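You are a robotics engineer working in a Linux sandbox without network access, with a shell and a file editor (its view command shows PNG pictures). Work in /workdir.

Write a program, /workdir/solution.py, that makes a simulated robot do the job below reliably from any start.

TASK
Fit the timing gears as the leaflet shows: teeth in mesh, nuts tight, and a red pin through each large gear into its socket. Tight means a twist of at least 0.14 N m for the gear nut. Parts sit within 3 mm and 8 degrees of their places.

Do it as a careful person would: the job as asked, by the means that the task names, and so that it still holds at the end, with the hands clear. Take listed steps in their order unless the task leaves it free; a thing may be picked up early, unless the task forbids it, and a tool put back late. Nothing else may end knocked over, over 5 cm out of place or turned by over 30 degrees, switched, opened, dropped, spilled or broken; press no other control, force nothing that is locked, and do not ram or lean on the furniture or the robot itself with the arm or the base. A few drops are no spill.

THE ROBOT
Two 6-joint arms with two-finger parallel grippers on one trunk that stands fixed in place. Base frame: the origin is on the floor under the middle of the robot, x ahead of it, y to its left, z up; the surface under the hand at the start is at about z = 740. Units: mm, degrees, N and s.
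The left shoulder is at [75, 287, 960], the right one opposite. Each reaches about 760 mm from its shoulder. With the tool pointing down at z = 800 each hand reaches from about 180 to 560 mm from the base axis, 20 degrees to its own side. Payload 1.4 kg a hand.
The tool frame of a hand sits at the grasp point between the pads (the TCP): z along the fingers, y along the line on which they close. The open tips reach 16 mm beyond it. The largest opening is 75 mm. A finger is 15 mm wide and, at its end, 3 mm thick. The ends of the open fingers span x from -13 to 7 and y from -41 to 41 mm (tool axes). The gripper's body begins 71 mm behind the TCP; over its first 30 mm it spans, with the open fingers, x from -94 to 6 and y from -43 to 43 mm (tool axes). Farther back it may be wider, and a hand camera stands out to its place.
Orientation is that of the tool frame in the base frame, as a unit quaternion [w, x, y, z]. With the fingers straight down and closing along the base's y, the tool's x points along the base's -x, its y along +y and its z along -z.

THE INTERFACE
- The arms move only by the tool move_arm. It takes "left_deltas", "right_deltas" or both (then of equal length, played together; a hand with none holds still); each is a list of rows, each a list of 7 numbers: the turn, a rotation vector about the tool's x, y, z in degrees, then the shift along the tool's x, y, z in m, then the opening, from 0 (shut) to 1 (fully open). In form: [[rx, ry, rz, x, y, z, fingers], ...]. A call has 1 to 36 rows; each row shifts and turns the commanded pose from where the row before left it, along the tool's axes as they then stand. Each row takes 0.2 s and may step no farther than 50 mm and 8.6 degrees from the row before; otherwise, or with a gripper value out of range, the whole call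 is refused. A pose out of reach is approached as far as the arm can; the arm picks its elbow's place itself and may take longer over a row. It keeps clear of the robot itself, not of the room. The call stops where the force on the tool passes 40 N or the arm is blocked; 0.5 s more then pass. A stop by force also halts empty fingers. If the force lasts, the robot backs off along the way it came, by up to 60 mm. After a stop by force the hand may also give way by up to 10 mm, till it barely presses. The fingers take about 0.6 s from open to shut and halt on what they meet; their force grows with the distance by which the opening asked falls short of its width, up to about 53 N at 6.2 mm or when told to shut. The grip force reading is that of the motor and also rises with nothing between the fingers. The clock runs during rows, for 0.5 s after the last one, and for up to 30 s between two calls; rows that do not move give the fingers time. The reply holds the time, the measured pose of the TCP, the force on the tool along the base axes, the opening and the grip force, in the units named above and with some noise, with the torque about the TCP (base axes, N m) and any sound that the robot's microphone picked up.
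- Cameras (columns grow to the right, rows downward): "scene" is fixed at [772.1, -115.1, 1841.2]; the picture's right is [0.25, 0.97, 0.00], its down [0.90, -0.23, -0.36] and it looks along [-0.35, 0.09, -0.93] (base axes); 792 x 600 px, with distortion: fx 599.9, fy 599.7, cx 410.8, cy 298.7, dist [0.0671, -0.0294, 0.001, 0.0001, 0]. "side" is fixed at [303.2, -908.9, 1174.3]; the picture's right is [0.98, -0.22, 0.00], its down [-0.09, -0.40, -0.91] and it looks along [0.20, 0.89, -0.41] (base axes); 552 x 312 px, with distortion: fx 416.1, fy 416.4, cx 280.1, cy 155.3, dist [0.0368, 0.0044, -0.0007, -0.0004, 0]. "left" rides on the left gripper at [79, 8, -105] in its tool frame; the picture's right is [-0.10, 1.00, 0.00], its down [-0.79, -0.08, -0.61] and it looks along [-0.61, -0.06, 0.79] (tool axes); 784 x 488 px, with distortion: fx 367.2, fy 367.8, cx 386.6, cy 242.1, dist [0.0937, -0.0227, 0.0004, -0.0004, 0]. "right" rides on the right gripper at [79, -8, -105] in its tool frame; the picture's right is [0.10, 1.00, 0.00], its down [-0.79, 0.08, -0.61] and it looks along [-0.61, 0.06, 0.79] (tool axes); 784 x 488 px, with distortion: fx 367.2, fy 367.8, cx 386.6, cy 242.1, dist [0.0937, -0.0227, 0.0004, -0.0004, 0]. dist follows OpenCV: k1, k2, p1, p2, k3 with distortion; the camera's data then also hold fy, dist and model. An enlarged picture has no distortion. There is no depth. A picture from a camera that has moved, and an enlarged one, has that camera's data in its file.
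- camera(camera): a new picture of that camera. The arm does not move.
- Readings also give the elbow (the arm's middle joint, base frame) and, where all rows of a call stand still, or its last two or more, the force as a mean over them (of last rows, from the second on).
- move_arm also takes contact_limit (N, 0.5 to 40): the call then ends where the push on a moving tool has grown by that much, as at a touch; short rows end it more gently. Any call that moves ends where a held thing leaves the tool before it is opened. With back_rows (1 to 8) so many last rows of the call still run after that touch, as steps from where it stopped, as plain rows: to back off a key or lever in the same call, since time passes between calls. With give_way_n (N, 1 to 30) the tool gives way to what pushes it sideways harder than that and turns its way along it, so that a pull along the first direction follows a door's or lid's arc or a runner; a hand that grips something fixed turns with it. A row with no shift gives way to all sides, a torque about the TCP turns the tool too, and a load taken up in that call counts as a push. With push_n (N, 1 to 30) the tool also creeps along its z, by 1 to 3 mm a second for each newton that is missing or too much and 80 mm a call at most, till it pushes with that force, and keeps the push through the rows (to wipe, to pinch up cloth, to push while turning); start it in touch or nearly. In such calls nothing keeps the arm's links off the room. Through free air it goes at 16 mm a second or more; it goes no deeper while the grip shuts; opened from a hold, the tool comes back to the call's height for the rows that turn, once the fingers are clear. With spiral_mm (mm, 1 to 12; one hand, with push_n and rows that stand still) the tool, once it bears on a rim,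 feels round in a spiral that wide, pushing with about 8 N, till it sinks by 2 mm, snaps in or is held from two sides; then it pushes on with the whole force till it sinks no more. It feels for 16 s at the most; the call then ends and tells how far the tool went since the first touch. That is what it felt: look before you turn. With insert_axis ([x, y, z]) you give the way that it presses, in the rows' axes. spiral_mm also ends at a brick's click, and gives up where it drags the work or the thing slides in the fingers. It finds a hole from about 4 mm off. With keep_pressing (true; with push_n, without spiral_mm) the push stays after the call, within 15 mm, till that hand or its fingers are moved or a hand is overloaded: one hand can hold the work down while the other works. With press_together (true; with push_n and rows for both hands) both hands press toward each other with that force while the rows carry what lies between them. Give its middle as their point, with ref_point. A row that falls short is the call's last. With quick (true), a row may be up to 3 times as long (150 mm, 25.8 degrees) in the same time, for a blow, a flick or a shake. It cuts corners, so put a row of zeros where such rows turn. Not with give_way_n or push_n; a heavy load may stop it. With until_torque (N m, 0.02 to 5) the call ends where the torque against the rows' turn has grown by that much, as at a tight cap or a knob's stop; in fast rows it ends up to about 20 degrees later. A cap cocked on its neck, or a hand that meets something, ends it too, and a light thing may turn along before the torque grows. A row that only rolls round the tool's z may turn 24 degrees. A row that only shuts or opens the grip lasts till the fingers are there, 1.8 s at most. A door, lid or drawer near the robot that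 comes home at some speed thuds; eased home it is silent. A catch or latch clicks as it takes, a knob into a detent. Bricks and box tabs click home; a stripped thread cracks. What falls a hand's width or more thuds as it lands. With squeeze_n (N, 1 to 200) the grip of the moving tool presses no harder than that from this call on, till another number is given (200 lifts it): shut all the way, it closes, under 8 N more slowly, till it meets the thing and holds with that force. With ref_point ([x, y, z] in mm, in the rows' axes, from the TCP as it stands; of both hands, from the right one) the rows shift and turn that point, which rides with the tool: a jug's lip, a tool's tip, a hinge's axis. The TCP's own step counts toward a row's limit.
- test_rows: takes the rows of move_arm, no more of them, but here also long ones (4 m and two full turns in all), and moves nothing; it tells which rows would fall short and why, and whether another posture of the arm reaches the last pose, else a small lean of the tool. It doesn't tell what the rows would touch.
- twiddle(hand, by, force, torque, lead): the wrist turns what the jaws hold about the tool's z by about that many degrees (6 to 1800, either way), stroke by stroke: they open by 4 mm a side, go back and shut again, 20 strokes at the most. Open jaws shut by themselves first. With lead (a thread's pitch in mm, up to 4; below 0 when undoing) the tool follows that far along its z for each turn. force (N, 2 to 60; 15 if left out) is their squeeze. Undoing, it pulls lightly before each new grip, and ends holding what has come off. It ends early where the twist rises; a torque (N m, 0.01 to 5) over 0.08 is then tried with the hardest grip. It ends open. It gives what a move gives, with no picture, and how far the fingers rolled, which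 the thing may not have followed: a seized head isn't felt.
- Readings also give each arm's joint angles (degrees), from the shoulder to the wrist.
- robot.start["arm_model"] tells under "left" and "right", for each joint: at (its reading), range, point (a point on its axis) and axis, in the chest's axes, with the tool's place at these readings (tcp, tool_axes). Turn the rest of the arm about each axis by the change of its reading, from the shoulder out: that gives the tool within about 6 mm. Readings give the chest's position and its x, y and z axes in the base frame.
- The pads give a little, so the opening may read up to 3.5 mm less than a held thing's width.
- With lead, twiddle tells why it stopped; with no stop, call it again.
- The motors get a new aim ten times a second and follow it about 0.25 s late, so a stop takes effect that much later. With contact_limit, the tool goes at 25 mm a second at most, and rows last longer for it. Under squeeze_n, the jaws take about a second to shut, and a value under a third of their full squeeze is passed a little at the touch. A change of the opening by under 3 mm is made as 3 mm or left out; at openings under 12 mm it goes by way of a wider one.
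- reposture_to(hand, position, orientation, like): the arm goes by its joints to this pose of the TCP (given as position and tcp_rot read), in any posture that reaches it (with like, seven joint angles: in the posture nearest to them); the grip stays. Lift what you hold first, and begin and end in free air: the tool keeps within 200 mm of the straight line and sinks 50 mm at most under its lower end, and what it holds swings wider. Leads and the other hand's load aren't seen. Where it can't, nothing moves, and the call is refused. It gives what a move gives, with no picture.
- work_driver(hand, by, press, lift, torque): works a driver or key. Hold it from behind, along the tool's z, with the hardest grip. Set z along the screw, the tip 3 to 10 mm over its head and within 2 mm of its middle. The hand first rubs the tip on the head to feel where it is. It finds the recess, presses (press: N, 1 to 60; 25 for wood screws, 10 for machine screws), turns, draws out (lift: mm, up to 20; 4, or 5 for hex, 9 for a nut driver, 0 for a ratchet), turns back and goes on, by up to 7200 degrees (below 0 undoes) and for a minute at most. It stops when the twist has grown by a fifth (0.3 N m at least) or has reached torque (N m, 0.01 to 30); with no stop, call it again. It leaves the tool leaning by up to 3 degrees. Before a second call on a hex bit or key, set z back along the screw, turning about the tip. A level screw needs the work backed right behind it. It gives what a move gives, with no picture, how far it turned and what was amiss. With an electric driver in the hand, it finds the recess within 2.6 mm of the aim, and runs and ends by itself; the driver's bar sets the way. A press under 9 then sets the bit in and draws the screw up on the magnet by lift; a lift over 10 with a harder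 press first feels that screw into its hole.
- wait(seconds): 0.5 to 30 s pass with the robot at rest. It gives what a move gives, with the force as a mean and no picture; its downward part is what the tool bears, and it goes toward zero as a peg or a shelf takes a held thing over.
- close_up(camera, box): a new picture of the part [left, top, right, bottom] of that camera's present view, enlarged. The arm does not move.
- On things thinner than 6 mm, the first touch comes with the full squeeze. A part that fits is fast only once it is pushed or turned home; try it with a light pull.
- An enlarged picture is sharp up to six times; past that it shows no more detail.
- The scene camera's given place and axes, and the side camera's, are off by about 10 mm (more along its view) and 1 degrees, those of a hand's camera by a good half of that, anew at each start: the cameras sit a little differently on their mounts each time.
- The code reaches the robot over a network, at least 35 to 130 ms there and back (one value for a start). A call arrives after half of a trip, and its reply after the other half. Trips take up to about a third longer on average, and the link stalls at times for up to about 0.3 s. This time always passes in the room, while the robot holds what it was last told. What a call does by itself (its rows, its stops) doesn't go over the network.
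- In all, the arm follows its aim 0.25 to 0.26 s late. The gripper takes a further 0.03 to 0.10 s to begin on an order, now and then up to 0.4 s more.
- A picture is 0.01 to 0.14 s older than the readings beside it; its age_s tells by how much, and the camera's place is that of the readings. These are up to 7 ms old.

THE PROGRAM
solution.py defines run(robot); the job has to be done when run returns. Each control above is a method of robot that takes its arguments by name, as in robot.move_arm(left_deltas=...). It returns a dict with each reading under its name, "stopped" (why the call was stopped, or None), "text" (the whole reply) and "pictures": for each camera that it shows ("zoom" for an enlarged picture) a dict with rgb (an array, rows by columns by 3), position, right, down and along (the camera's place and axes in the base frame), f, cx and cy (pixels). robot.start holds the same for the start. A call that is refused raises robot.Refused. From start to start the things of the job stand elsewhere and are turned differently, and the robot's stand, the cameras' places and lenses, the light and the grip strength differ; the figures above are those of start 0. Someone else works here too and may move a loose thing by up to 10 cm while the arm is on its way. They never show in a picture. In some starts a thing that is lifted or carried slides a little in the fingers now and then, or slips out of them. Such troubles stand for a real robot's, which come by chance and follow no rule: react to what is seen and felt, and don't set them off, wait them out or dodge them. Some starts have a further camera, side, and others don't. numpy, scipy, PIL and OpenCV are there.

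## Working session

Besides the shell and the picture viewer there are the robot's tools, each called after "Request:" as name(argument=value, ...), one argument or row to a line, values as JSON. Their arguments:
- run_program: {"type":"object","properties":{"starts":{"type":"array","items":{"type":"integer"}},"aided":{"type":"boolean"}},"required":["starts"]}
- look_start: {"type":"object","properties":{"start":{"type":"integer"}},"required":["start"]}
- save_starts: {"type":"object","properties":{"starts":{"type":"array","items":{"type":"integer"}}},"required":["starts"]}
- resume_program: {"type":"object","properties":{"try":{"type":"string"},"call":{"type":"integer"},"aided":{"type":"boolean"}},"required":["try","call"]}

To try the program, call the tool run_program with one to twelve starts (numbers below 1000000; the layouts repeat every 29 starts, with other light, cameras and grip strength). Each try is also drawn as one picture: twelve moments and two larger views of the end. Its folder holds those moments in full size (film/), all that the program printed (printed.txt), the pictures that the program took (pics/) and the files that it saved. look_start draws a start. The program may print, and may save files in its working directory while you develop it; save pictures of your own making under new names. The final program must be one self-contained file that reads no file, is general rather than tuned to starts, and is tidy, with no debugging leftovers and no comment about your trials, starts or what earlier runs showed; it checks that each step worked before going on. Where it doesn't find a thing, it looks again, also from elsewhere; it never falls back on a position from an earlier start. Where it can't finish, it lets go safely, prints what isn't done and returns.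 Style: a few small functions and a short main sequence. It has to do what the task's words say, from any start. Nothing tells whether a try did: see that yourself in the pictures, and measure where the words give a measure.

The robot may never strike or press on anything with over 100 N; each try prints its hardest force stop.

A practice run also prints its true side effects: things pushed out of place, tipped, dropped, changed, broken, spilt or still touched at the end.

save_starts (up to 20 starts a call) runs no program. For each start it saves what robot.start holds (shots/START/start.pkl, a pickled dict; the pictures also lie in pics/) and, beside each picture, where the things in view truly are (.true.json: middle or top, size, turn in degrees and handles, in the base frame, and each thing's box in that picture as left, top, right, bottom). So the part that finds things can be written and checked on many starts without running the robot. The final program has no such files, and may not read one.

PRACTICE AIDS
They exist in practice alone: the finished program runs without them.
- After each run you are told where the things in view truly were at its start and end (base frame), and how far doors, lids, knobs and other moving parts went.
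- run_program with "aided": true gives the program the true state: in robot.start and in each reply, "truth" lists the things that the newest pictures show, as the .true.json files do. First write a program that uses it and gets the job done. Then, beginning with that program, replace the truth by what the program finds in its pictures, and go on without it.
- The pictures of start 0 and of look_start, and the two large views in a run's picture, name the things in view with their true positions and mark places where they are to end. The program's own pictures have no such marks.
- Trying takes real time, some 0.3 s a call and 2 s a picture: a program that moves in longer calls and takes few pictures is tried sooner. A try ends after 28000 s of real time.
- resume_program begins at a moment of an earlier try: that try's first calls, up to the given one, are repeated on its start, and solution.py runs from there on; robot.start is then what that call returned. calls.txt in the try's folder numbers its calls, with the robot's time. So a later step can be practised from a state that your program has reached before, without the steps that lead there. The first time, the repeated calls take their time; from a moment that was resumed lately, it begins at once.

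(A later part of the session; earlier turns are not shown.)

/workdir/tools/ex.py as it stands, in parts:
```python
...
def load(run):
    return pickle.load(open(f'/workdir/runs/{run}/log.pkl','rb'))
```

```bash
cd /workdir && cat dev/kin.py dev/base0.py dev/e3.py
```

```text
import numpy as np
from scipy.spatial.transform import Rotation as Rot

def rot(axis, deg):
    return Rot.from_rotvec(np.radians(deg) * np.asarray(axis, float)).as_matrix()
X, Y, Z = np.eye(3)
SIDE = {'left': 1, 'right': -1}
LIM = np.array([[-148, 173], [-88, 118], [2, 175], [-88, 88], [2, 178], [-118, 118]], float)

def fk(hand, q):
    """q: six joint readings in degrees."""
    s = -SIDE[hand]
    R = rot(Z, s * q[0]); p = np.array([60., 300 * SIDE[hand], 960]) + R @ [20, 0, 0]
    pts = [p]
    R = R @ rot(Y, q[1]); p = p + R @ [0, 0, 264]; pts.append(p)
    R = R @ rot(Y, q[2]); p = p + R @ [-60, 0, 245]; pts.append(p)
    R = R @ rot(Y, q[3]); p = p + R @ [0, 0, 74.1]; pts.append(p)
    R = R @ rot(X, s * (q[4] - 90)) @ rot(Z, s * q[5])
    p = p + R @ [44, 0, 166.2]
    return p, R, pts

def ik(hand, p, R):
    s = -SIDE[hand]
    w = p - R @ [44, 0, 166.2] - [60., 300 * SIDE[hand], 960]
    a1 = np.arctan2(w[1], w[0])
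    M = rot(Z, -np.degrees(a1)) @ R
    pitch, a5, a6 = Rot.from_matrix(M).as_euler('YXZ')
    pitch = pitch % (2 * np.pi)
    r = np.hypot(w[0], w[1]) - 20 - 74.1 * np.sin(pitch); z = w[2] - 74.1 * np.cos(pitch)
    d = np.hypot(r, z); l1, l2 = 264., np.hypot(245, 60)
    if d >= l1 + l2: return None
    bend = np.arccos((d * d - l1 * l1 - l2 * l2) / (2 * l1 * l2))
    a2 = np.arctan2(r, z) - np.arctan2(l2 * np.sin(bend), l1 + l2 * np.cos(bend))
    a3 = bend + np.arctan2(60, 245)
    return np.degrees([s * a1, a2, a3, pitch - a2 - a3, s * a5 + np.pi / 2, s * a6])

def quat2R(q): return Rot.from_quat([q[1], q[2], q[3], q[0]]).as_matrix()
def q6(r, hand):
    q = r[hand + '_joint angles']; return np.array(q[:2] + q[3:])
if __name__ == '__main__':
    import pickle
    for i in [0, 1, 2, 13, 15, 27]:
        s = pickle.load(open(f'/workdir/shots/{i}/start.pkl', 'rb'))
        for h in SIDE:
            q = np.array(s['arm_model'][h]['at']); q = np.delete(q, 2)
            p, R, _ = fk(h, q)
            Rm = quat2R(s[h + '_tcp_rot'])
            print(h, (p - s[h + '_position']).round(2), Rot.from_matrix(R.T @ Rm).as_rotvec(degrees=True).round(2), (ik(h, np.array(s[h + '_position']), Rm) - q).round(2))
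import pickle, time
LOG = []
class Rec:
    def __init__(s, robot): s.r = robot; s.start = robot.start; s.Refused = robot.Refused; s.tag = ''
    def __getattr__(s, name):
        f = getattr(s.r, name)
        def g(**k):
            t = time.time(); r = f(**k)
            LOG.append((name, s.tag, k, r, time.time() - t)); return r
        return g
def dump(robot):
    pickle.dump((robot.start, LOG), open('log.pkl', 'wb'))

def pose_of(yaw, pitch=0):
    return rot(Z, yaw) @ rot(Y, 180 - pitch)
class Arm:
    def __init__(s, robot, hand):
        s.robot, s.hand = robot, hand
        s.take(robot.start); s.cp, s.cR = s.p.copy(), s.R.copy(); s.grip = robot.start[hand + '_width'] / 75
    def take(s, r):
        s.r = r; h = s.hand
        s.p, s.R = np.array(r[h + '_position']), quat2R(r[h + '_tcp_rot'])
        s.f = np.array(r[h + '_wrist_force']); s.w = r[h + '_width']; s.q = q6(r, h)
    def rows(s, p, R, grip=None, step=30, astep=8, n=None):
        g = s.grip if grip is None else grip
        rv = Rot.from_matrix(s.cR.T @ R).as_rotvec(degrees=True); d = np.asarray(p, float) - s.cp
        n = n or int(max(1, np.ceil(np.linalg.norm(d) / step), np.ceil(np.linalg.norm(rv) / astep)))
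        out = []; Rk = s.cR; dR = Rot.from_rotvec(rv / n, degrees=True).as_matrix()
        for k in range(n):
            out.append([*map(float, rv / n), *map(float, Rk.T @ d / n / 1000), float(g)]); Rk = Rk @ dR
        s.cp, s.cR, s.grip = np.array(p, float), R, g
        return out
    def go(s, p, R=None, grip=None, step=30, astep=8, still=0, n=None, **kw):
        rows = s.rows(p, s.cR if R is None else R, grip, step, astep, n)
        rows += [[0, 0, 0, 0, 0, 0, rows[-1][6]]] * still
        for i in range(0, len(rows), 36):
            r = s.robot.move_arm(**{s.hand + '_deltas': rows[i:i + 36]}, **kw); s.take(r)
        return r
    def rep(s, tag=''):
        print(tag, 't', s.r['t'], 'cmd', s.cp.round(1), 'err', (s.p - s.cp).round(1), 'rerr', Rot.from_matrix(s.R @ s.cR.T).as_rotvec(degrees=True).round(2), 'F', s.f, 'w', s.w, s.r['stopped'], 'q', s.q)
def jmove(A, q, grip=None, still=0, **kw):
    q0 = ik(A.hand, A.cp, A.cR); p1, R1, _ = fk(A.hand, q)
    n = int(max(1, np.ceil(np.abs(q - q0).sum() / 14), np.ceil(np.linalg.norm(p1 - A.cp) / 30), np.ceil(np.linalg.norm(Rot.from_matrix(A.cR.T @ R1).as_rotvec(degrees=True)) / 7)))
    rows = []
    for k in range(1, n + 1):
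        p, R, _ = fk(A.hand, q0 + (q - q0) * k / n); rows += A.rows(p, R, grip)
    rows += [[0, 0, 0, 0, 0, 0, rows[-1][6]]] * still
    for i in range(0, len(rows), 36):
        A.take(A.robot.move_arm(**{A.hand + '_deltas': rows[i:i + 36]}, **kw))
def pmove(A, p, yaw, pit, **k):
    q = ik(A.hand, np.array(p, float), pose_of(yaw, pit))
    if q is None or (q < LIM[:, 0] + 1).any() or (q > LIM[:, 1] - 1).any(): print('skip', p, yaw, pit); return False
    jmove(A, q, **k); return True
def zoom_at(robot, cam, name, P, half):
    d = np.asarray(P) - cam['position']; z = d @ cam['along']
    u = cam['cx'] + cam['f'] * (d @ cam['right']) / z; v = cam['cy'] + cam['f'] * (d @ cam['down']) / z
    h = half * cam['f'] / z; H, W = cam['rgb'].shape[:2]
    return robot.close_up(camera=name, box=[float(max(0,u - h * W / H)), float(max(0,v - h)), float(min(W,u + h * W / H)), float(min(H,v + h))])
def run(robot):
    robot = Rec(robot)
    np.set_printoptions(suppress=True, precision=2, linewidth=200)
    try:
        L = Arm(robot, 'left'); Rr = Arm(robot, 'right')
        side = robot.start['pictures']['side']
        for yaw, g in [(0, 0), (-12, 0.4), (-57, 0.4), (-102, 0.4), (78, 0.4), (78, 0)]:
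            pmove(Rr, [330, -480, 830], yaw, 0, grip=g, still=4); Rr.rep()
            robot.tag = 'f%d' % yaw
            zoom_at(robot, side, 'side', Rr.p + [0, 0, 50], 90)
            zoom_at(robot, side, 'side', Rr.p + [0, 0, 0], 30)
        robot.tag = 'j'
        pmove(L, [480, 100, 860], -25, 20, still=2)
        q0 = ik('left', L.cp, L.cR)
        for j in range(6):
            q = q0.copy()
            for d in [0.2] * 5 + [-0.2] * 8 + [1.5, -1.5, 0.6]:
                q[j] += d; jmove(L, q); print('J', j, round(d, 1), 'cmd', q - q0, 'meas', ik('left', L.p, L.R) - q0, L.q - q0)
        # part views
        for A, parts in [(L, [(501, 278), (344, 425), (454, 524), (323, 100)]), (Rr, [(591, -187), (407, -268), (396, -121), (465, -222)])]:
            for x, y in parts:
                az = np.degrees(np.arctan2(y - 300 * SIDE[A.hand], x - 60))
                pmove(A, [x, y, 900], az, 20, grip=1)
                for dyaw, pit, h, back in [(0, 15, 835, 60), (50, 5, 835, 50), (-40, 30, 830, 90)]:
                    a = np.radians(az + dyaw)
                    if pmove(A, [x - back * np.cos(a), y - back * np.sin(a), h], az + dyaw, pit, still=1):
                        robot.tag = 'p%d,%d' % (x, y)
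                        c = robot.camera(camera=A.hand)['pictures'][A.hand]
                        zoom_at(robot, c, A.hand, [x, y, 758], 55)
                pmove(A, [x, y, 900], az, 20)
            pmove(A, [250, 450 * SIDE[A.hand], 950], 30 * SIDE[A.hand], 10)
        robot.tag = 'scene'
        robot.camera(camera='scene')
        for P in [(475, 52), (400, 420), (560, -300), (400, -250), (420, 200)]:
            zoom_at(robot, robot.start['pictures']['scene'], 'scene', [*P, 750], 190)
    finally:
        dump(robot)
```

```bash
cd /workdir && cat dev/vis0.py; cat tools/build.sh tools/ex.py tools/lay.py tools/mos.py
```

```text
import numpy as np, cv2
from scipy.spatial.transform import Rotation as Rot
from scipy.ndimage import map_coordinates

def pose(R=np.eye(3), p=(0, 0, 0)):
    T = np.eye(4); T[:3, :3] = R; T[:3, 3] = p; return T
def apply(T, P): return np.asarray(P) @ T[:3, :3].T + T[:3, 3]
def nudge(v, c=np.zeros(3)):
    R = Rot.from_rotvec(v[3:], degrees=True).as_matrix()
    return pose(R, v[:3] + c - R @ c)
inv = np.linalg.inv

class View:
    def __init__(s, pic):
        s.rgb = pic['rgb']; s.f = np.array([pic['f'], pic.get('fy', pic['f'])]); s.c = np.array([pic['cx'], pic['cy']])
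        s.dist = np.asarray(pic.get('dist', np.zeros(5)), float)
        s.T = pose(Rot.from_matrix(np.array([pic['right'], pic['down'], pic['along']]).T).as_matrix(), pic['position'])
        s.size = np.array(s.rgb.shape[1::-1]); s._g = {}
    def pix(s, C):
        x = C[..., :2] / np.maximum(C[..., 2:], 1)
        r2 = np.minimum((x * x).sum(-1, keepdims=True), 2.5); k1, k2, p1, p2, _ = s.dist
        x = x * (1 + k1 * r2 + k2 * r2 * r2 + 2 * (x @ [p2, p1])[..., None]) + r2 * [p2, p1]
        return x * s.f + s.c
    def grad(s, sigma):
        if sigma not in s._g:
            im = cv2.GaussianBlur(np.sqrt(s.rgb.astype(np.float32) + 8) * 16, (0, 0), sigma)
            s._g[sigma] = np.concatenate([cv2.Sobel(im, -1, 1, 0), cv2.Sobel(im, -1, 0, 1)], 2) / 8
        return s._g[sigma]
    def across(s, uv, n, offs, sigma):
        q = (uv[:, None] + offs[:, None] * n[:, None]).astype(np.float32)
        g = s.grad(sigma)
        gx = cv2.remap(g[..., :3], q[..., 0], q[..., 1], cv2.INTER_CUBIC); gy = cv2.remap(g[..., 3:], q[..., 0], q[..., 1], cv2.INTER_CUBIC)
        a = np.linalg.norm(gx * n[:, None, :1] + gy * n[:, None, 1:], axis=-1)
        b = np.linalg.norm(gx * n[:, None, 1:] - gy * n[:, None, :1], axis=-1)
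        return a - b

def match(view, uv, n, reach, sigma=1.0, floor=1.0):
    offs = np.arange(-np.ceil(reach) - 1, np.ceil(reach) + 1.1, 0.5)
    a = view.across(uv, n, offs, sigma)
    peak = (a[:, 1:-1] >= a[:, :-2]) & (a[:, 1:-1] > a[:, 2:]) & (a[:, 1:-1] > floor)
    sc = np.where(peak, np.sqrt(np.maximum(a[:, 1:-1], 0)) * np.exp(-0.5 * (offs[1:-1] / (0.6 * reach)) ** 2), 0)
    j = sc.argmax(1) + 1; i = np.arange(len(j))
    l, m, r = a[i, j - 1], a[i, j], a[i, j + 1]
    d = offs[j] + 0.25 * (l - r) / np.minimum(l - 2 * m + r, -1e-6)
    ok = sc.max(1) > 0
    return np.where(ok, d, 0), np.where(ok, np.minimum(m / 6, 1), 0)

def hidden(P, eye, rings, eps=0.15):
    if not len(rings): return np.zeros(len(P), bool)
    x, y, ri, ro, z0, z1 = np.asarray(rings, float).T
    d = eye - P; dz = np.where(abs(d[:, 2:]) < 1e-6, 1e-6, d[:, 2:])
    ta, tb = np.clip((z0 + eps - P[:, 2:]) / dz, 0, 1), np.clip((z1 - eps - P[:, 2:]) / dz, 0, 1)
    t0, t1 = np.minimum(ta, tb), np.maximum(ta, tb)
    ax, ay, dx, dy = P[:, :1] - x, P[:, 1:2] - y, d[:, :1], d[:, 1:2]
    r = lambda t: np.hypot(ax + t * dx, ay + t * dy)
    tm = np.clip(-(ax * dx + ay * dy) / (dx * dx + dy * dy + 1e-9), t0, t1)
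    return ((t1 > t0) & (r(tm) < ro - eps) & (np.maximum(r(t0), r(t1)) > ri + eps)).any(1)

class Shape:
    def __init__(s): s.P, s.D, s.walls, s.rings = np.zeros((0, 3)), np.zeros((0, 3)), [], []
    def add(s, P, D): s.P, s.D = np.vstack([s.P, P]), np.vstack([s.D, D]); return s
    def circle(s, r, z, x=0, y=0, n=32):
        a = (np.arange(n) + 0.5) * 2 * np.pi / n; c, si = np.cos(a), np.sin(a)
        return s.add(np.c_[x + r * c, y + r * si, 0 * a + z], np.c_[-si, c, 0 * a])
    def line(s, a, b, n):
        a, b = np.array(a, float), np.array(b, float); t = (np.arange(n)[:, None] + 0.5) / n
        return s.add(a + t * (b - a), np.tile((b - a) / np.linalg.norm(b - a), (n, 1)))
    def lathe(s, prof, x=0, y=0, bore=0, skip=()):
        for k, (r, z) in enumerate(prof):
            if k not in skip: s.circle(r, z, x, y)
        for (r0, z0), (r1, z1) in zip(prof, prof[1:]):
            if z1 > z0 + 0.01:
                s.rings.append((x, y, bore or -1, min(r0, r1), z0, z1))
                if z1 > z0 + 3.1: s.walls.append((x, y, r0, z0, r1, z1))
        return s
    def edges(s, eye):
        P, D = [s.P], [s.D]; t = (np.arange(6)[:, None] + 1) / 7
        for x, y, r0, z0, r1, z1 in s.walls:
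            e = eye[:2] - (x, y); b = np.arctan2(e[1], e[0])
            h = np.arccos(np.clip((r0 + (r1 - r0) * (eye[2] - z0) / (z1 - z0)) / np.hypot(*e), -1, 1))
            for a in (b - h, b + h):
                lo, hi = (np.array([x + r * np.cos(a), y + r * np.sin(a), z]) for r, z in ((r0, z0), (r1, z1)))
                P.append(lo + t * (hi - lo)); D.append(np.tile((hi - lo) / np.linalg.norm(hi - lo), (6, 1)))
        return np.vstack(P), np.vstack(D)

def draw(view, uv, col=(0, 255, 0), k=2, im=None):
    if im is None: im = cv2.resize(view.rgb, None, fx=k, fy=k, interpolation=cv2.INTER_CUBIC)
    for u in uv: cv2.circle(im, tuple(int(round(a)) for a in ((u + 0.5) * k - 0.5) * 16), 16, col, -1, cv2.LINE_AA, 4)
    return im

def project(view, M, P, D):
    C = apply(M, P); uv = view.pix(C); t = view.pix(C + 0.1 * D @ M[:3, :3].T) - uv
    return uv, t[:, ::-1] * [1, -1] / (np.linalg.norm(t, axis=1, keepdims=True) + 1e-9)
def seen(view, M, shape, mask=None):
    eye = inv(M)[:3, 3]; P, D = shape.edges(eye)
    uv, n = project(view, M, P, D)
    ok = (uv > 4).all(1) & (uv < view.size - 5).all(1) & (apply(M, P)[:, 2] > 20)
    ok[ok] = ~hidden(P[ok], eye, shape.rings)
    if mask is not None: ok[ok] = ~mask[uv[ok, 1].astype(int), uv[ok, 0].astype(int)]
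    return ok, P, D, uv, n
def orient(view, k):
    im = cv2.resize(view.rgb, None, fx=1 / k, fy=1 / k, interpolation=cv2.INTER_AREA)
    im = cv2.GaussianBlur(np.sqrt(im.astype(np.float32) + 8) * 16, (0, 0), 0.7)
    gx, gy = cv2.Sobel(im, -1, 1, 0) / 8, cv2.Sobel(im, -1, 0, 1) / 8
    m = (gx * gx + gy * gy).sum(2) + 25
    return (gx * gx - gy * gy).sum(2) / m, 2 * (gx * gy).sum(2) / m
def coarse(view, uv, n, reach, k, angles=(0,), scales=(1,)):
    a, b = orient(view, k); r = int(reach / k); pad = r + 60
    a, b = np.pad(a, pad), np.pad(b, pad); c = uv.mean(0); best = (-1,)
    wa, wb = (np.lib.stride_tricks.sliding_window_view(x, (2 * r + 1,) * 2) for x in (a, b))
    for ang in angles:
        co, si = np.cos(np.radians(ang)), np.sin(np.radians(ang)); A = np.array([[co, -si], [si, co]])
        m = n @ A.T
        for sc in scales:
            q = (uv - c) @ A.T * sc + c; i = np.round((q + 0.5) / k - 0.5).astype(int) + pad - r
            S = np.tensordot(m[:, 0] ** 2 - m[:, 1] ** 2, wa[i[:, 1], i[:, 0]], 1) + np.tensordot(2 * m[:, 0] * m[:, 1], wb[i[:, 1], i[:, 0]], 1)
            j = np.unravel_index(S.argmax(), S.shape)
            if S[j] / len(uv) > best[0]: best = (S[j] / len(uv), q + (np.array(j[::-1]) - r) * k)
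    return best
def jac(view, M, P, c):
    uv = view.pix(apply(M, P))
    return np.stack([(view.pix(apply(M @ nudge(e * 0.01, c), P)) - uv) / 0.01 for e in np.eye(6)], -1)
def refine(view, M, shape, reaches, mask=None, sig=np.array([10, 10, 10, 4, 4, 4.])):
    for reach in reaches:
        ok, P, D, uv, n = seen(view, M, shape, mask); P, uv, n = P[ok], uv[ok], n[ok]
        d, w = match(view, uv, n, reach, 1.0 if reach < 5 else 1.6)
        J = (jac(view, M, P, P.mean(0)) * n[..., None]).sum(1); x = np.zeros(6)
        for k in range(6):
            W = w / (1 + ((d - J @ x) / (0.25 * reach)) ** 2)
            x = np.linalg.solve(J.T @ (J * W[:, None]) + np.diag(1 / sig ** 2), J.T @ (W * d))
        M = M @ nudge(x, P.mean(0))
    return M, np.mean((abs(d - J @ x) < 0.7) & (w > 0))
def fingers0(view, hand, width):
    """rough mask"""
    g = view.rgb.max(2) < 75
    g = cv2.morphologyEx(g.astype(np.uint8), cv2.MORPH_OPEN, np.ones((5, 5)))
    n, lab = cv2.connectedComponents(g); keep = [l for l in np.unique(lab[-1]) if l]
    return cv2.dilate(np.isin(lab, keep).astype(np.uint8), np.ones((13, 13))) > 0
#!/bin/bash
cd /workdir/dev; (sed '/^if __name__/,$d' kin.py; cat base0.py "$@") > ../solution.py
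import sys,pickle,os
from PIL import Image
def load(run):
    return pickle.load(open(f'/workdir/runs/{run}/log.pkl','rb'))
import json,glob,pickle,numpy as np
def truth(i):
    T={}
    for f in glob.glob(f'/workdir/shots/{i}/pics/*.true.json'):
        for t in json.load(open(f))['things']:
            T[(t['name'],tuple(t['centre']))]=t
    return list(T.values())
if __name__=='__main__':
  for i in range(29):
    s=pickle.load(open(f'/workdir/shots/{i}/start.pkl','rb'))
    T=truth(i)
    print(i,'n',len(T),list(s['pictures']),'L',s['left_position'],'R',s['right_position'],'chest',s['chest position'], 'scene',s['pictures']['scene']['position'],s['pictures']['scene']['f'],s['pictures']['scene']['rgb'].shape,s['pictures']['left']['rgb'].shape,s['pictures']['left']['f'])
    T.sort(key=lambda t:t['name'])
    print('    ',' '.join(f"{t['name'].split()[0 if t['name'].endswith('gear') else 1]}({t['centre'][0]:.0f},{t['centre'][1]:.0f}"+(f",z{t['centre'][2]:.0f},yaw{t['yaw']:.0f},{t['size']})" if 'case' in t['name'] else (f",z{t['centre'][2]:.0f})" if 'pin' in t['name'] else ')')) for t in T))
import sys
from PIL import Image, ImageDraw
def mosaic(files,out,cols=3,w=600):
    ims=[Image.open(f).convert('RGB') for f in files]
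    ims=[i.resize((w,int(i.height*w/i.width)),Image.LANCZOS) for i in ims]
    h=max(i.height for i in ims)
    rows=(len(ims)+cols-1)//cols
    W=Image.new('RGB',(w*cols,h*rows))
    for k,(i,f) in enumerate(zip(ims,files)):
        ImageDraw.Draw(i).text((3,3),'/'.join(f.split('/')[-2:]),fill=(255,255,0))
        W.paste(i,((k%cols)*w,(k//cols)*h))
    W.save(out)
if __name__=='__main__':
    mosaic(sys.argv[4:],sys.argv[1],int(sys.argv[2]),int(sys.argv[3]))
```

View /workdir/start0/pics/000_scene.png

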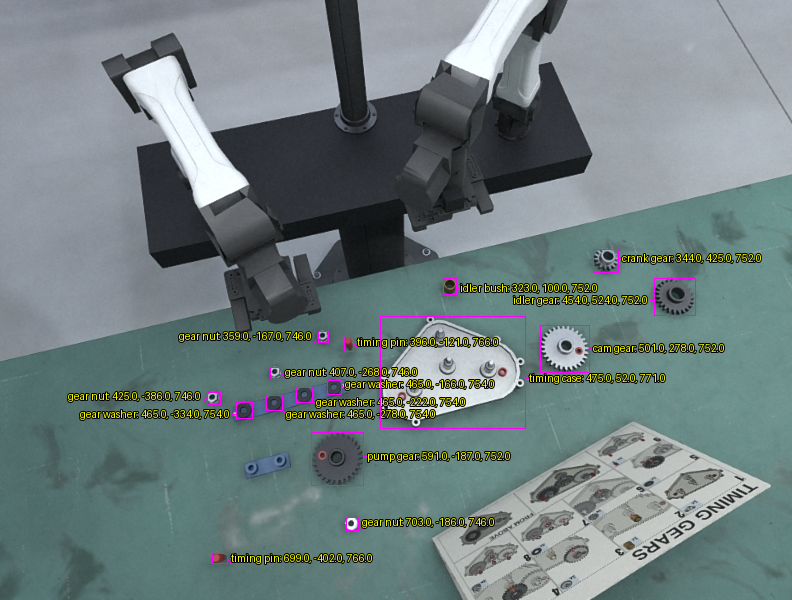

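```bash
cd /workdir && cat tools/ba2.py tools/ba3.py tools/cal1.py; ls runs/008_start0 runs/008_start0/pics | head -80; cat shots/0/pics/000_scene.true.json | head -c 3000
```

```text
import sys; sys.path[:0]=['/workdir/tools','/workdir/dev']
from ex import *; from vis0 import *; from mos import mosaic
def bundle(make,A,items,reaches,fixed=(),psig=3.0,rsig=3):
    """items: list of [view,M,mask]"""
    keys=[k for k in A if k not in fixed]; A=dict(A)
    for reach in reaches:
        S=make(A); Ss=[make({**A,k:A[k]+0.01}) for k in keys]
        H=np.eye(len(keys))/psig**2; g=np.zeros(len(keys)); st=[]
        for it in items:
            v,M,mask=it[:3]
            ok,P,D,uv,n=seen(v,M,S,mask); eye=inv(M)[:3,3]
            P,uv,n=P[ok],uv[ok],n[ok]
            d,w=match(v,uv,n,reach,1.0 if reach<5 else 1.6)
            W=w/(1+(d/(0.4*reach))**2)
            Jp=(jac(v,M,P,P.mean(0))*n[...,None]).sum(1)
            Js=np.stack([((v.pix(apply(M,s.edges(eye)[0][ok]))-uv)*n).sum(1)/0.01 for s in Ss],1)
            Hpp=Jp.T@(Jp*W[:,None])+np.diag([.01]*3+[1/rsig**2]*3); Hps=Jp.T@(Js*W[:,None]); gp=Jp.T@(W*d)
            K=inv(Hpp); H+=Js.T@(Js*W[:,None])-Hps.T@K@Hps; g+=Js.T@(W*d)-Hps.T@K@gp
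            st.append((K,Hps,gp,P.mean(0),np.mean((abs(d)<0.7)&(w>0))))
        x=np.linalg.solve(H,g)
        for k,dx in zip(keys,x): A[k]+=dx
        for it,(K,Hps,gp,c,_) in zip(items,st): it[1]=it[1]@nudge(K@(gp-Hps@x),c)
    print('inliers',np.round([s[-1] for s in st],2))
    return A
if __name__=='__main__':
    from ba1 import *
    items=[]
    for i,M,g in pickle.load(open('/tmp/ba1.pkl','rb')):
        v=View(L[i][3]['pictures']['zoom']); items.append([v,M,fingers0(v,0,0) if L[i][1]=='v' else None,i])
    A=bundle(case,A0,items,[8]*4+[6]*4+[4]*5+[3]*4+[2]*4,fixed=('gy',))
    print({k:round(float(x),2) for k,x in A.items()})
    pickle.dump((A,[(it[3],it[1]) for it in items]),open('/tmp/ba2.pkl','wb'))
    fs=[]
    for v,M,mask,i in items:
        ok,P,D,uv,n=seen(v,M,case(A),mask)
        f=f'/tmp/o{i}.png'; Image.fromarray(draw(v,uv[ok],k=2)).save(f); fs.append(f)
    mosaic([fs[1],fs[7],fs[-2],fs[-1]],'/workdir/pics/a.png',2,1000)
import sys; sys.path[:0]=['/workdir/tools','/workdir/dev']
from ex import *; from vis0 import *; from mos import mosaic; from ba2 import bundle; from kin import *; from lay import truth
np.set_printoptions(suppress=True,linewidth=200,precision=2)
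s,L=load('008_start0')
XC={'left':np.array([0.73,-1.9+.08*10,0.92+.2,-1.91,2.46,2.4,-1.91,0.48,0.87,-0.71,0.75,0.55]),'right':np.array([1.5,-1.06+.55,1.89-1.1,-2.72,2.63,-1.68,-4.95,-2.58,0.75,-0.06,-0.11,-0.01])}
CAM={h:inv(pose(quat2R(s[h+'_tcp_rot']),s[h+'_position']))@View(s['pictures'][h]).T for h in SIDE}
def camT(v,h):
    Tt=v.T@inv(CAM[h]); q=ik(h,Tt[:3,3],Tt[:3,:3]); p,R,_=fk(h,q+XC[h][:6]); return pose(R,p)@CAM[h]@nudge(XC[h][6:])
def gear(N,hole):
    def make(a):
        S=Shape(); pol=lambda r,t,z:(r*np.cos(t),r*np.sin(t),z)
        for k in range(N):
            t=k*2*np.pi/N; rp=1.5*N
            pts=[(a['rr'],-a['wr']),(rp,-a['wp']),(a['rt'],-a['wt']),(a['rt'],a['wt']),(rp,a['wp']),(a['rr'],a['wr'])]
            Q=[pol(r,t+w/r,a['zt']) for r,w in pts]+[pol(a['rr'],t+2*np.pi/N-a['wr']/a['rr'],a['zt'])]
            for p,q,m in zip(Q,Q[1:],[2,2,1,2,2,1]): S.line(p,q,m)
            S.line(pol(a['rt'],t-a['wt']/a['rt'],0),pol(a['rt'],t+a['wt']/a['rt'],0),1)
        S.rings.append((0,0,a['rb'],a['rr'],0,a['zt'])); 
        S.lathe([(a['rh'],a['zt']),(a['rh'],a['zh']),(a['rh1'],24)],bore=a['rb']).circle(a['rb1'],24).circle(a['rb'],a['zb'])
        if hole: S.circle(a['ro'],a['zt'],a['hx'],a['hy']).circle(a['ri'],a['zt'],a['hx'],a['hy'])
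        return S
    return make
G=lambda N,rh,rb,**k:dict(rr=1.5*N-3.75,rt=1.5*N+3,wr=2.3,wp=2,wt=.8,zt=11,rh=rh,zh=23,rh1=rh-1,rb=rb,rb1=rb+1.2,zb=22.8,**k)
def nut(a):
    S=Shape().lathe([(a['rf'],0),(a['rf'],a['zf'])],bore=5).circle(a['rf2'],a['zf2']).circle(a['ri'],a['h']); H=[(a['rc']*np.cos(t),a['rc']*np.sin(t)) for t in np.arange(7)*np.pi/3]
    for p,q in zip(H,H[1:]): S.line((*p,a['h']),(*q,a['h']),6).line((*p,3),(*p,a['h']),4)
    S.rings.append((0,0,5,8.5,0,a['h'])); return S
PARTS={'p501,278':('cam',gear(28,1),G(28,15,9.2,ro=7.5,ri=4.5,hx=27,hy=0),740),'p591,-187':('pump',gear(28,1),G(28,15,9.2,ro=7.5,ri=4.5,hx=27,hy=0),740),
'p344,425':('crank',gear(14,0),G(14,15,9.2),740),'p454,524':('idler',gear(23,0),G(23,17,12.2),740),
'p323,100':('bush',lambda a:Shape().lathe([(a['r'],0.5),(a['r'],a['z1']),(a['r1'],24)],bore=9.2).circle(a['rb1'],24).circle(a['rb'],a['zb']),dict(r=12,z1=23,r1=11.2,rb1=10,rb=9.2,zb=23),740),
'p407,-268':('nut',nut,dict(rf=10.5,zf=1,rf2=9.9,zf2=2.2,ri=5,h=13,rc=9.81),740),
'p396,-121':('pin',lambda a:Shape().lathe([(a['r0'],0),(a['rs'],a['z0']),(a['rs'],a['z1']),(a['rh'],a['z1']),(a['rh'],a['z2']),(a['rt'],52)],skip=(2,)),dict(r0=3,rs=4,z0=1.5,z1=24,rh=7,z2=50,rt=5.5),740),
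'p465,-222':('washer',lambda a:Shape().lathe([(a['r'],0),(a['r'],a['h'])],bore=6).circle(a['ri'],a['h']),dict(r=14,h=4,ri=6),752)}
fs=[]
for tag,(name,make,A,z) in PARTS.items():
    x,y=map(float,tag[1:].split(',')); items=[]
    tr=[t for t in truth(0) if t['centre'][:2]==[x,y]][0]
    for i,l in enumerate(L):
        if l[1]!=tag or l[0]!='close_up': continue
        v=View(l[3]['pictures']['zoom']); C=camT(v,l[2]['camera']); S=make(A); best=(-1,)
        yaws={'cam':np.arange(0,360,360/28)[:,None]+[-4,-2,0,2,4],'pump':np.arange(0,360,360/28)[:,None]+[-4,-2,0,2,4],'crank':np.arange(0,26,3),'idler':np.arange(0,16,2),'nut':np.arange(0,60,5)}.get(name,np.array([0])).ravel()
        if name in('cam','pump'):
            im=v.rgb.astype(int); m=(im[...,0]>im[...,1]*1.6+10); vv,uu=np.nonzero(m); d=C[:3,:3]@np.r_[(np.array([np.median(uu),np.median(vv)])-v.c)/v.f,1]; P=C[:3,3]+d*(752-C[2,3])/d[2]
            a0=np.degrees(np.arctan2(P[1]-y,P[0]-x)); yaws=a0+np.arange(-7,7,1.5)
        for yaw in yaws:
            M=inv(C)@pose(rot(Z,yaw),[x,y,z]); ok,P,D,uv,n=seen(v,M,S)
            if ok.sum()<20: continue
            sc,q=coarse(v,uv[ok],n[ok],40,2,[0],[.98,1,1.02])
            if sc>best[0]: best=(sc,q,M,P[ok],yaw)
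        if best[0]<0: continue
        sc,q,M,P,yaw=best
        for k in range(3):
            J=jac(v,M,P,P.mean(0)).reshape(-1,6); xx=np.linalg.solve(J.T@J*0.01+np.diag([.01]*3+[100]*3),J.T@(q-v.pix(apply(M,P))).ravel()*0.01); M=M@nudge(xx,P.mean(0))
        items.append([v,M,None,C])
    A2=bundle(make,A,items,[8]*3+[6]*3+[4]*4+[3]*4+[2]*3,fixed={'bush':('r',),'pin':('rh',),'washer':('r',),'nut':('rc',)}.get(name,('rt',)),rsig=0.03 if name in('bush','pin','washer','nut') else 1)
    if name in('cam','pump'): A2['zt']=A2['zt']
    print(name,tr['yaw'],{k:round(float(x),2) for k,x in A2.items()})
    for v,M,_,C in items: T=C@M; print('   ',T[:3,3]-[x,y,z],Rot.from_matrix(T[:3,:3]).as_euler('xyz',degrees=True))
    v,M=items[0][:2]; ok,P,D,uv,n=seen(v,M,make(A2)); im=draw(v,uv[ok],k=2); c=(uv[ok].mean(0)*2).astype(int); h=int(np.ptp(uv[ok],axis=0).max())+20
    f=f'/tmp/{name}.png'; Image.fromarray(im).crop((c[0]-h,c[1]-h,c[0]+h,c[1]+h)).save(f); fs.append(f)
mosaic(fs,'/workdir/pics/a.png',4,490)
import sys; sys.path[:0]=['/workdir/tools','/workdir/dev']
from ex import *; from vis0 import *; from kin import *
from scipy.optimize import least_squares
np.set_printoptions(suppress=True,linewidth=200,precision=2)
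s,L=load('007_start0')
A,Ms=pickle.load(open('/tmp/ba2.pkl','rb'))
CAM={}
for h in SIDE:
    v=View(s['pictures'][h]); CAM[h]=inv(pose(quat2R(s[h+'_tcp_rot']),s[h+'_position']))@v.T
def frames(hand,q):
    sg=-SIDE[hand]; p,R,pts=fk(hand,q); R1=rot(Z,sg*q[0]); Rp=R1@rot(Y,q[1]+q[2]+q[3])
    axes=[sg*Z,R1@Y,R1@Y,R1@Y,sg*Rp@X,sg*R[:,2]]
    org=[pts[0]-R1@[20,0,0],pts[0],pts[1],pts[2],pts[3],pts[3]]
    return p,R,org,axes
def torques(hand,q):
    p,R,org,ax=frames(hand,q)
    ms=[(1,1.47,(org[1]+org[2])/2),(2,0.98,(org[2]+org[3])/2),(3,0.47,org[4]),(4,0.4,org[4]+R[:,2]*20),(5,0.7,org[4]+R[:,2]*80)]
    return np.array([sum(np.cross(c-org[j],[0,0,-9.81*m])@ax[j] for k,m,c in ms if k>=j)/1000 for j in range(6)])
for hand in SIDE:
    D=[]
    for i,M in Ms:
        if L[i][2]['camera']!=hand or i in (70,76,79): continue
        v=View(L[i][3]['pictures']['zoom']); M=M.copy(); M[:3,3]+=M[:3,:3]@[0,0,62]; M[:3,3]*=1.005; M[:3,3]-=M[:3,:3]@[0,0,62]
        Tt=v.T@inv(CAM[hand]); q=ik(hand,Tt[:3,3],Tt[:3,:3]); D.append((q,M,i))
    def model(x,q):
        p,R,_=fk(hand,q+x[:6]+x[6:12]*torques(hand,q))
        return pose(R,p)@CAM[hand]@nudge(x[12:18])
    def res(x):
        T=pose(p=[480+x[18],50+x[19],740]); out=[]
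        for q,M,i in D:
            Ct=T@inv(M)@inv(CAM[hand]); Cm=model(x,q)@inv(CAM[hand])
            out+=[*(Ct[:3,3]-Cm[:3,3]),*(3*Rot.from_matrix(Ct[:3,:3]@Cm[:3,:3].T).as_rotvec(degrees=True))]
        return np.r_[out,x/np.r_[[3]*6,[2]*6,[5]*3,[.5]*3,3,3]*0.3]
    r=least_squares(res,np.zeros(20)); print(hand,r.x)
    for (q,M,i),e in zip(D,r.fun[:6*len(D)].reshape(-1,6)): print(i,q,torques(hand,q),e[:3],e[3:]/3)
runs/008_start0:
calls.txt
film
film.png
log.pkl
pics
printed.txt
solution.py

runs/008_start0/pics:
000_left.json
000_left.png
000_right.json
000_right.png
000_scene.json
000_scene.png
000_side.json
000_side.png
002_zoom.json
002_zoom.png
003_zoom.json
003_zoom.png
006_zoom.json
006_zoom.png
007_zoom.json
007_zoom.png
009_zoom.json
009_zoom.png
011_zoom.json
011_zoom.png
013_zoom.json
013_zoom.png
014_zoom.json
014_zoom.png
017_zoom.json
017_zoom.png
018_zoom.json
018_zoom.png
020_zoom.json
020_zoom.png
021_zoom.json
021_zoom.png
138_left.json
138_left.png
139_zoom.json
139_zoom.png
141_left.json
141_left.png
142_zoom.json
142_zoom.png
145_left.json
145_left.png
146_zoom.json
146_zoom.png
151_left.json
151_left.png
152_zoom.json
152_zoom.png
154_left.json
154_left.png
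155_zoom.json
155_zoom.png
158_left.json
158_left.png
159_zoom.json
159_zoom.png
163_left.json
163_left.png
164_zoom.json
164_zoom.png
167_left.json
167_left.png
168_zoom.json
168_zoom.png
170_left.json
170_left.png
171_zoom.json
171_zoom.png
177_left.json
177_left.png
{"time_s": 0.0, "things": [{"name": "idler bush", "centre": [323.0, 100.0, 752.0], "size": [24.0, 24.0, 24.0], "yaw": 169.0, "tilt": 0, "foot_top_z": [740.0, 764.0], "box": [443, 278, 456, 294]}, {"name": "idler gear", "centre": [454.0, 524.0, 752.0], "size": [75.0, 75.0, 24.0], "yaw": 163.0, "tilt": 0, "foot_top_z": [740.0, 764.0], "box": [654, 278, 695, 315]}, {"name": "gear washer", "centre": [465.0, -166.0, 754.0], "size": [28.0, 28.0, 4.0], "yaw": -90.0, "tilt": 0, "foot_top_z": [752.0, 756.0], "box": [327, 380, 341, 394]}, {"name": "crank gear", "centre": [344.0, 425.0, 752.0], "size": [48.0, 47.0, 24.0], "yaw": -1.0, "tilt": 0, "foot_top_z": [740.0, 764.0], "box": [593, 249, 618, 272]}, {"name": "gear washer", "centre": [465.0, -222.0, 754.0], "size": [28.0, 28.0, 4.0], "yaw": -90.0, "tilt": 0, "foot_top_z": [752.0, 756.0], "box": [296, 387, 312, 402]}, {"name": "cam gear", "centre": [501.0, 278.0, 752.0], "size": [90.0, 90.0, 24.0], "yaw": 61.0, "tilt": 0, "foot_top_z": [740.0, 764.0], "box": [540, 325, 589, 372]}, {"name": "gear washer", "centre": [465.0, -278.0, 754.0], "size": [28.0, 28.0, 4.0], "yaw": -90.0, "tilt": 0, "foot_top_z": [752.0, 756.0], "box": [266, 395, 282, 410]}, {"name": "pump gear", "centre": [591.0, -187.0, 752.0], "size": [90.0, 90.0, 24.0], "yaw": -115.0, "tilt": 0, "foot_top_z": [740.0, 764.0], "box": [311, 432, 363, 485]}, {"name": "gear washer", "centre": [465.0, -334.0, 754.0], "size": [28.0, 28.0, 4.0], "yaw": -90.0, "tilt": 0, "foot_top_z": [752.0, 756.0], "box": [236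, 402, 252, 418]}, {"name": "timing pin", "centre": [699.0, -402.0, 766.0], "size": [14.0, 14.0, 52.0], "yaw": -101.0, "tilt": 0, "foot_top_z": [740.0, 792.0], "box": [212, 553, 227, 563]}, {"name": "timing pin", "centre": [396.0, -121.0, 766.0], "size": [14.0, 14.0, 52.0], "yaw": 157.0, "tilt": 0, "foot_top_z": [740.0, 792.0], "box": [344, 337, 353, 351]}, {"name": "gear nut", "centre": [359.0, -167.0, 746.0], "size": [21.0, 21.0, 13.0], "yaw": 82.0, "tilt": 0, "foot_top_z": [740.0, 753.0], "box": [318, 331, 328, 342]}, {"name": "gear nut", "centre": [407.0, -268.0, 746.0], "size": [21.0, 21.0, 13.0], "yaw": 20.0, "tilt": 0, "foot_top_z": [740.0, 753.0], "box": [270, 367, 281, 379]}, {"name": "gear nut", "centre": [703.0, -186.0, 746.0], "size": [21.0, 21.0, 13.0], "yaw": 102.0, "tilt": 0, "foot_top_z": [740.0, 753.0], "box": [346, 517, 358, 530]}, {"name": "gear nut", "centre": [425.0, -386.0, 746.0], "size": [21.0, 21.0, 13.0], "yaw": 141.0, "tilt": 0, "foot_top_z": [740.0, 753.0], "box": [207, 392, 220, 404]}, {"name": "timing case", "centre": [475.0, 52.0, 771.0], "size": [282.0, 200.0, 62.0], "yaw": -90.0, "tilt": 0, "foot_top_z": [740.0, 802.0], "box": [380, 316, 525, 428]}]}
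```

```bash
cd /workdir && df -h . | tail -1; cat tools/fin1.py | head -40; python3 -c "
import sys; sys.path[:0]=['tools','dev']
from ex import *
s,L=load('006_start0')
for i,l in enumerate(L):
    if l[0]!='move_arm': print(i,l[0],l[1],l[2])
import pickle
for i in range(29):
    s=pickle.load(open(f'shots/{i}/start.pkl','rb')); print(s['chest position'],s['chest axes'][0],end='; ')
"
```

```text
/dev/vda        252G  2.0G   80G   3% /
import sys; sys.path[:0]=['/workdir/tools','/workdir/dev']
from ex import *; from vis0 import *; from kin import *
np.set_printoptions(suppress=True,linewidth=200,precision=2)
s,L=load('008_start0'); s7,L7=load('007_start0')
A,Ms=pickle.load(open('/tmp/ba2.pkl','rb'))
Tside=pose(p=[484.5,51.5,740])@inv(dict(Ms)[91])
x=np.array([1.5,-1.06,1.89,-2.72,2.63,-1.68]); x[1]+=0.05*11; x[2]-=0.22*5
i=[k for k,l in enumerate(L) if l[1]=='f-12' and l[0]=='close_up'][0]
r=L[i-1][3]; q=ik('right',np.array(r['right_position']),quat2R(r['right_tcp_rot']))
p,R,_=fk('right',q+x); Tt=pose(R,p)
v=View(L[i][3]['pictures']['zoom'])
gx,gz=np.meshgrid(np.arange(100,-110,-0.2),np.arange(-130,30,0.2))
P=np.stack([gx,-16+0*gx,gz],-1)
M=inv(Tside)@Tt; print('eye in tool',inv(M)[:3,3])
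uv=v.pix(apply(M,P)).astype(np.float32); im=cv2.remap(v.rgb,uv[...,0],uv[...,1],cv2.INTER_CUBIC)
im=np.clip(im*1.8,0,255).astype(np.uint8)
for xx in range(-100,101,10): cv2.line(im,(int((100-xx)*5),0),(int((100-xx)*5),800),(255,255,0) if xx==0 else (120,120,200),1); cv2.putText(im,str(xx),(int((100-xx)*5),795),0,0.4,(255,255,255))
for zz in range(-130,31,10): cv2.line(im,(0,int((zz+130)*5)),(1050,int((zz+130)*5)),(255,255,0) if zz==0 else (120,120,200),1); cv2.putText(im,str(zz),(0,int((zz+130)*5)),0,0.4,(255,255,255))
s6,L6=load('006_start0')
ims=[im]
for l in L6:
    if l[1] in('g0.4',) and l[0]=='close_up':
        v=View(l[3]['pictures']['zoom']); a=np.clip(np.sqrt(v.rgb/255.)*300,0,255).astype(np.uint8)
        ims.append(cv2.resize(a[100:488,200:580],(784,800),interpolation=cv2.INTER_CUBIC))
Image.fromarray(np.hstack(ims)).save('/workdir/pics/a.png')
# tips
for run,(ss,LL),h in [('6',(s6,L6),'left')]:
    C=inv(pose(quat2R(ss[h+'_tcp_rot']),ss[h+'_position']))@View(ss['pictures'][h]).T
    for k,l in enumerate(LL):
        if l[1].startswith('g') and l[0]=='close_up': print(l[1],LL[k-1][3]['left_width'],l[3]['pictures']['zoom']['f'],l[3]['pictures']['zoom']['cx'],l[3]['pictures']['zoom']['cy'])
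    print(C, Rot.from_matrix(C[:3,:3]).as_euler('ZYX',degrees=True))
print(inv(pose(quat2R(ss['right_tcp_rot']),ss['right_position']))@View(ss['pictures']['right']).T)
4 camera  {'camera': 'left'}
48 camera v0 {'camera': 'left'}
49 close_up v0 {'camera': 'left', 'box': [190, 80, 590, 330]}
51 camera v1 {'camera': 'left'}
52 close_up v1 {'camera': 'left', 'box': [190, 80, 590, 330]}
54 camera v2 {'camera': 'left'}
55 close_up v2 {'camera': 'left', 'box': [190, 80, 590, 330]}
57 camera v3 {'camera': 'left'}
58 close_up v3 {'camera': 'left', 'box': [190, 80, 590, 330]}
60 camera v4 {'camera': 'left'}
61 close_up v4 {'camera': 'left', 'box': [190, 80, 590, 330]}
63 camera v5 {'camera': 'left'}
64 close_up v5 {'camera': 'left', 'box': [190, 80, 590, 330]}
66 camera v6 {'camera': 'left'}
67 close_up v6 {'camera': 'left', 'box': [190, 80, 590, 330]}
69 camera v7 {'camera': 'left'}
70 close_up v7 {'camera': 'left', 'box': [190, 80, 590, 330]}
72 camera v8 {'camera': 'left'}
73 close_up v8 {'camera': 'left', 'box': [190, 80, 590, 330]}
76 close_up g1 {'camera': 'left', 'box': [250, 120, 530, 295]}
78 close_up g0.6 {'camera': 'left', 'box': [250, 120, 530, 295]}
80 close_up g0.4 {'camera': 'left', 'box': [250, 120, 530, 295]}
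82 close_up g0.25 {'camera': 'left', 'box': [250, 120, 530, 295]}
84 close_up g0 {'camera': 'left', 'box': [250, 120, 530, 295]}
[0.1, 0.1, 960.0] [1.0, -0.0002, 0.0]; [0.0, -0.1, 959.9] [1.0, -0.0002, 0.0]; [0.1, -0.0, 960.0] [1.0, -0.0002, 0.0]; [0.1, 0.0, 960.0] [1.0, -0.0002, 0.0]; [0.0, 0.1, 960.1] [1.0, -0.0002, 0.0]; [0.0, 0.0, 959.9] [1.0, -0.0002, 0.0]; [-0.0, 0.1, 960.2] [1.0, -0.0002, 0.0]; [-0.0, 0.0, 960.0] [1.0, 0.0, 0.0]; [0.0, 0.0, 960.0] [1.0, 0.0, 0.0]; [-0.1, -0.1, 959.9] [1.0, -0.0002, 0.0]; [0.2, 0.1, 960.1] [1.0, -0.0002, 0.0]; [-0.2, -0.1, 959.9] [1.0, -0.0002, 0.0]; [-0.0, 0.1, 959.9] [1.0, -0.0002, 0.0]; [0.0, 0.1, 959.9] [1.0, -0.0002, 0.0]; [-0.0, -0.1, 959.8] [1.0, 0.0, 0.0]; [-0.0, -0.1, 960.0] [1.0, -0.0002, 0.0]; [0.1, 0.1, 960.0] [1.0, -0.0002, 0.0]; [-0.1, 0.0, 960.1] [1.0, -0.0002, 0.0]; [0.1, -0.1, 960.1] [1.0, -0.0002, 0.0]; [-0.0, -0.0, 959.9] [1.0, -0.0002, 0.0]; [0.1, -0.0, 959.9] [1.0, -0.0002, 0.0]; [0.0, 0.3, 959.9] [1.0, -0.0002, 0.0]; [0.0, 0.0, 960.1] [1.0, -0.0002, 0.0]; [-0.0, 0.0, 959.8] [1.0, -0.0002, 0.0]; [0.0, -0.1, 960.0] [1.0, -0.0002, 0.0]; [-0.0, -0.1, 960.1] [1.0, -0.0002, 0.0]; [0.1, -0.1, 960.0] [1.0, -0.0002, 0.0]; [0.0, 0.1, 959.7] [1.0, 0.0, 0.0]; [-0.1, -0.1, 960.0] [1.0, -0.0002, 0.0]; 
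```

```bash
cd /workdir && python3 tools/mos.py pics/a.png 3 640 runs/008_start0/pics/{002,003,006,014,018}_zoom.png runs/008_start0/pics/138_left.png
```

```text
(no output)
```

View /workdir/pics/a.png

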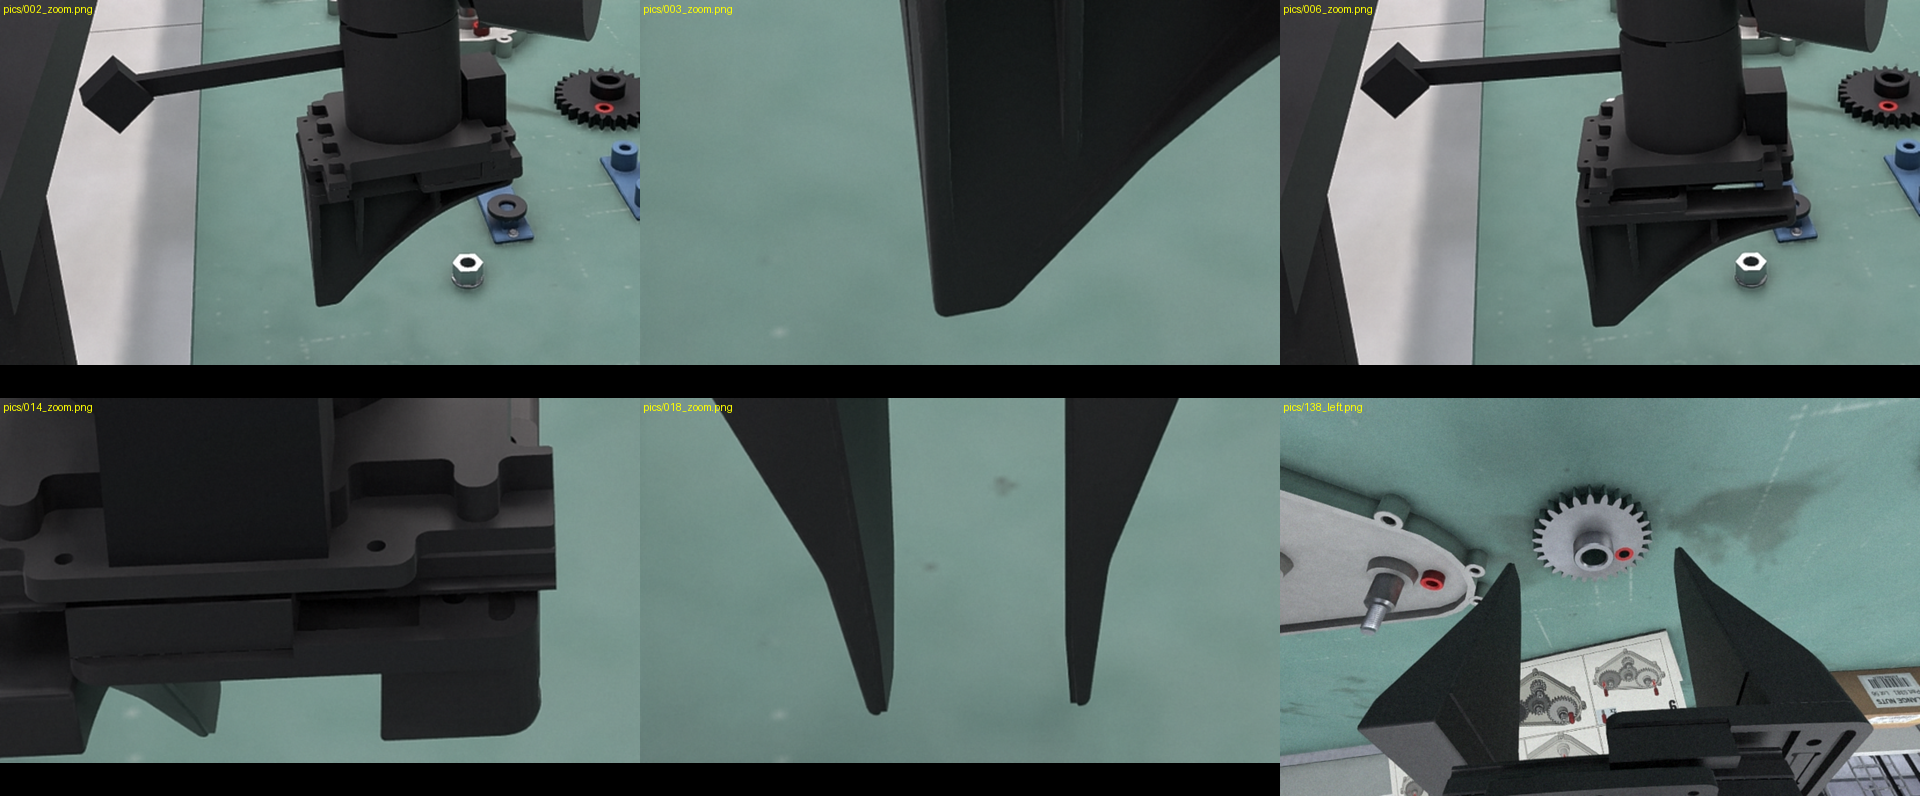

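```bash
cd /workdir && ls runs/006_start0/pics | tail -12; python3 - <<'E'
import sys; sys.path[:0]=['tools','dev']
from ex import *; import numpy as np, cv2
s,L=load('006_start0')
ims=[]
for k in (76,80,84):
    a=L[k][3]['pictures']['zoom']['rgb']; ims.append(np.clip(np.sqrt(a/255.)*330,0,255).astype(np.uint8)); print(L[k-1][3]['left_width'],{x:L[k][3]['pictures']['zoom'][x] for x in ('f','cx','cy')})
a=s['pictures']['left']['rgb']; ims.append(np.clip(np.sqrt(a/255.)*330,0,255).astype(np.uint8))
print([i.shape for i in ims])
h=min(i.shape[0] for i in ims); w=min(i.shape[1] for i in ims); ims=[i[:h,:w] for i in ims]
Image.fromarray(np.vstack([np.hstack(ims[:2]),np.hstack(ims[2:])])).save('pics/a.png')
E
```

```text
085_zoom.json
085_zoom.png
088_zoom.json
088_zoom.png
090_zoom.json
090_zoom.png
093_zoom.json
093_zoom.png
095_zoom.json
095_zoom.png
098_zoom.json
098_zoom.png
75.0 {'f': 1033.9, 'cx': 382.4, 'cy': 339.8}
30.0 {'f': 1033.9, 'cx': 382.4, 'cy': 339.8}
0.0 {'f': 1033.9, 'cx': 382.4, 'cy': 339.8}
[(488, 784, 3), (488, 784, 3), (488, 784, 3), (488, 784, 3)]
```

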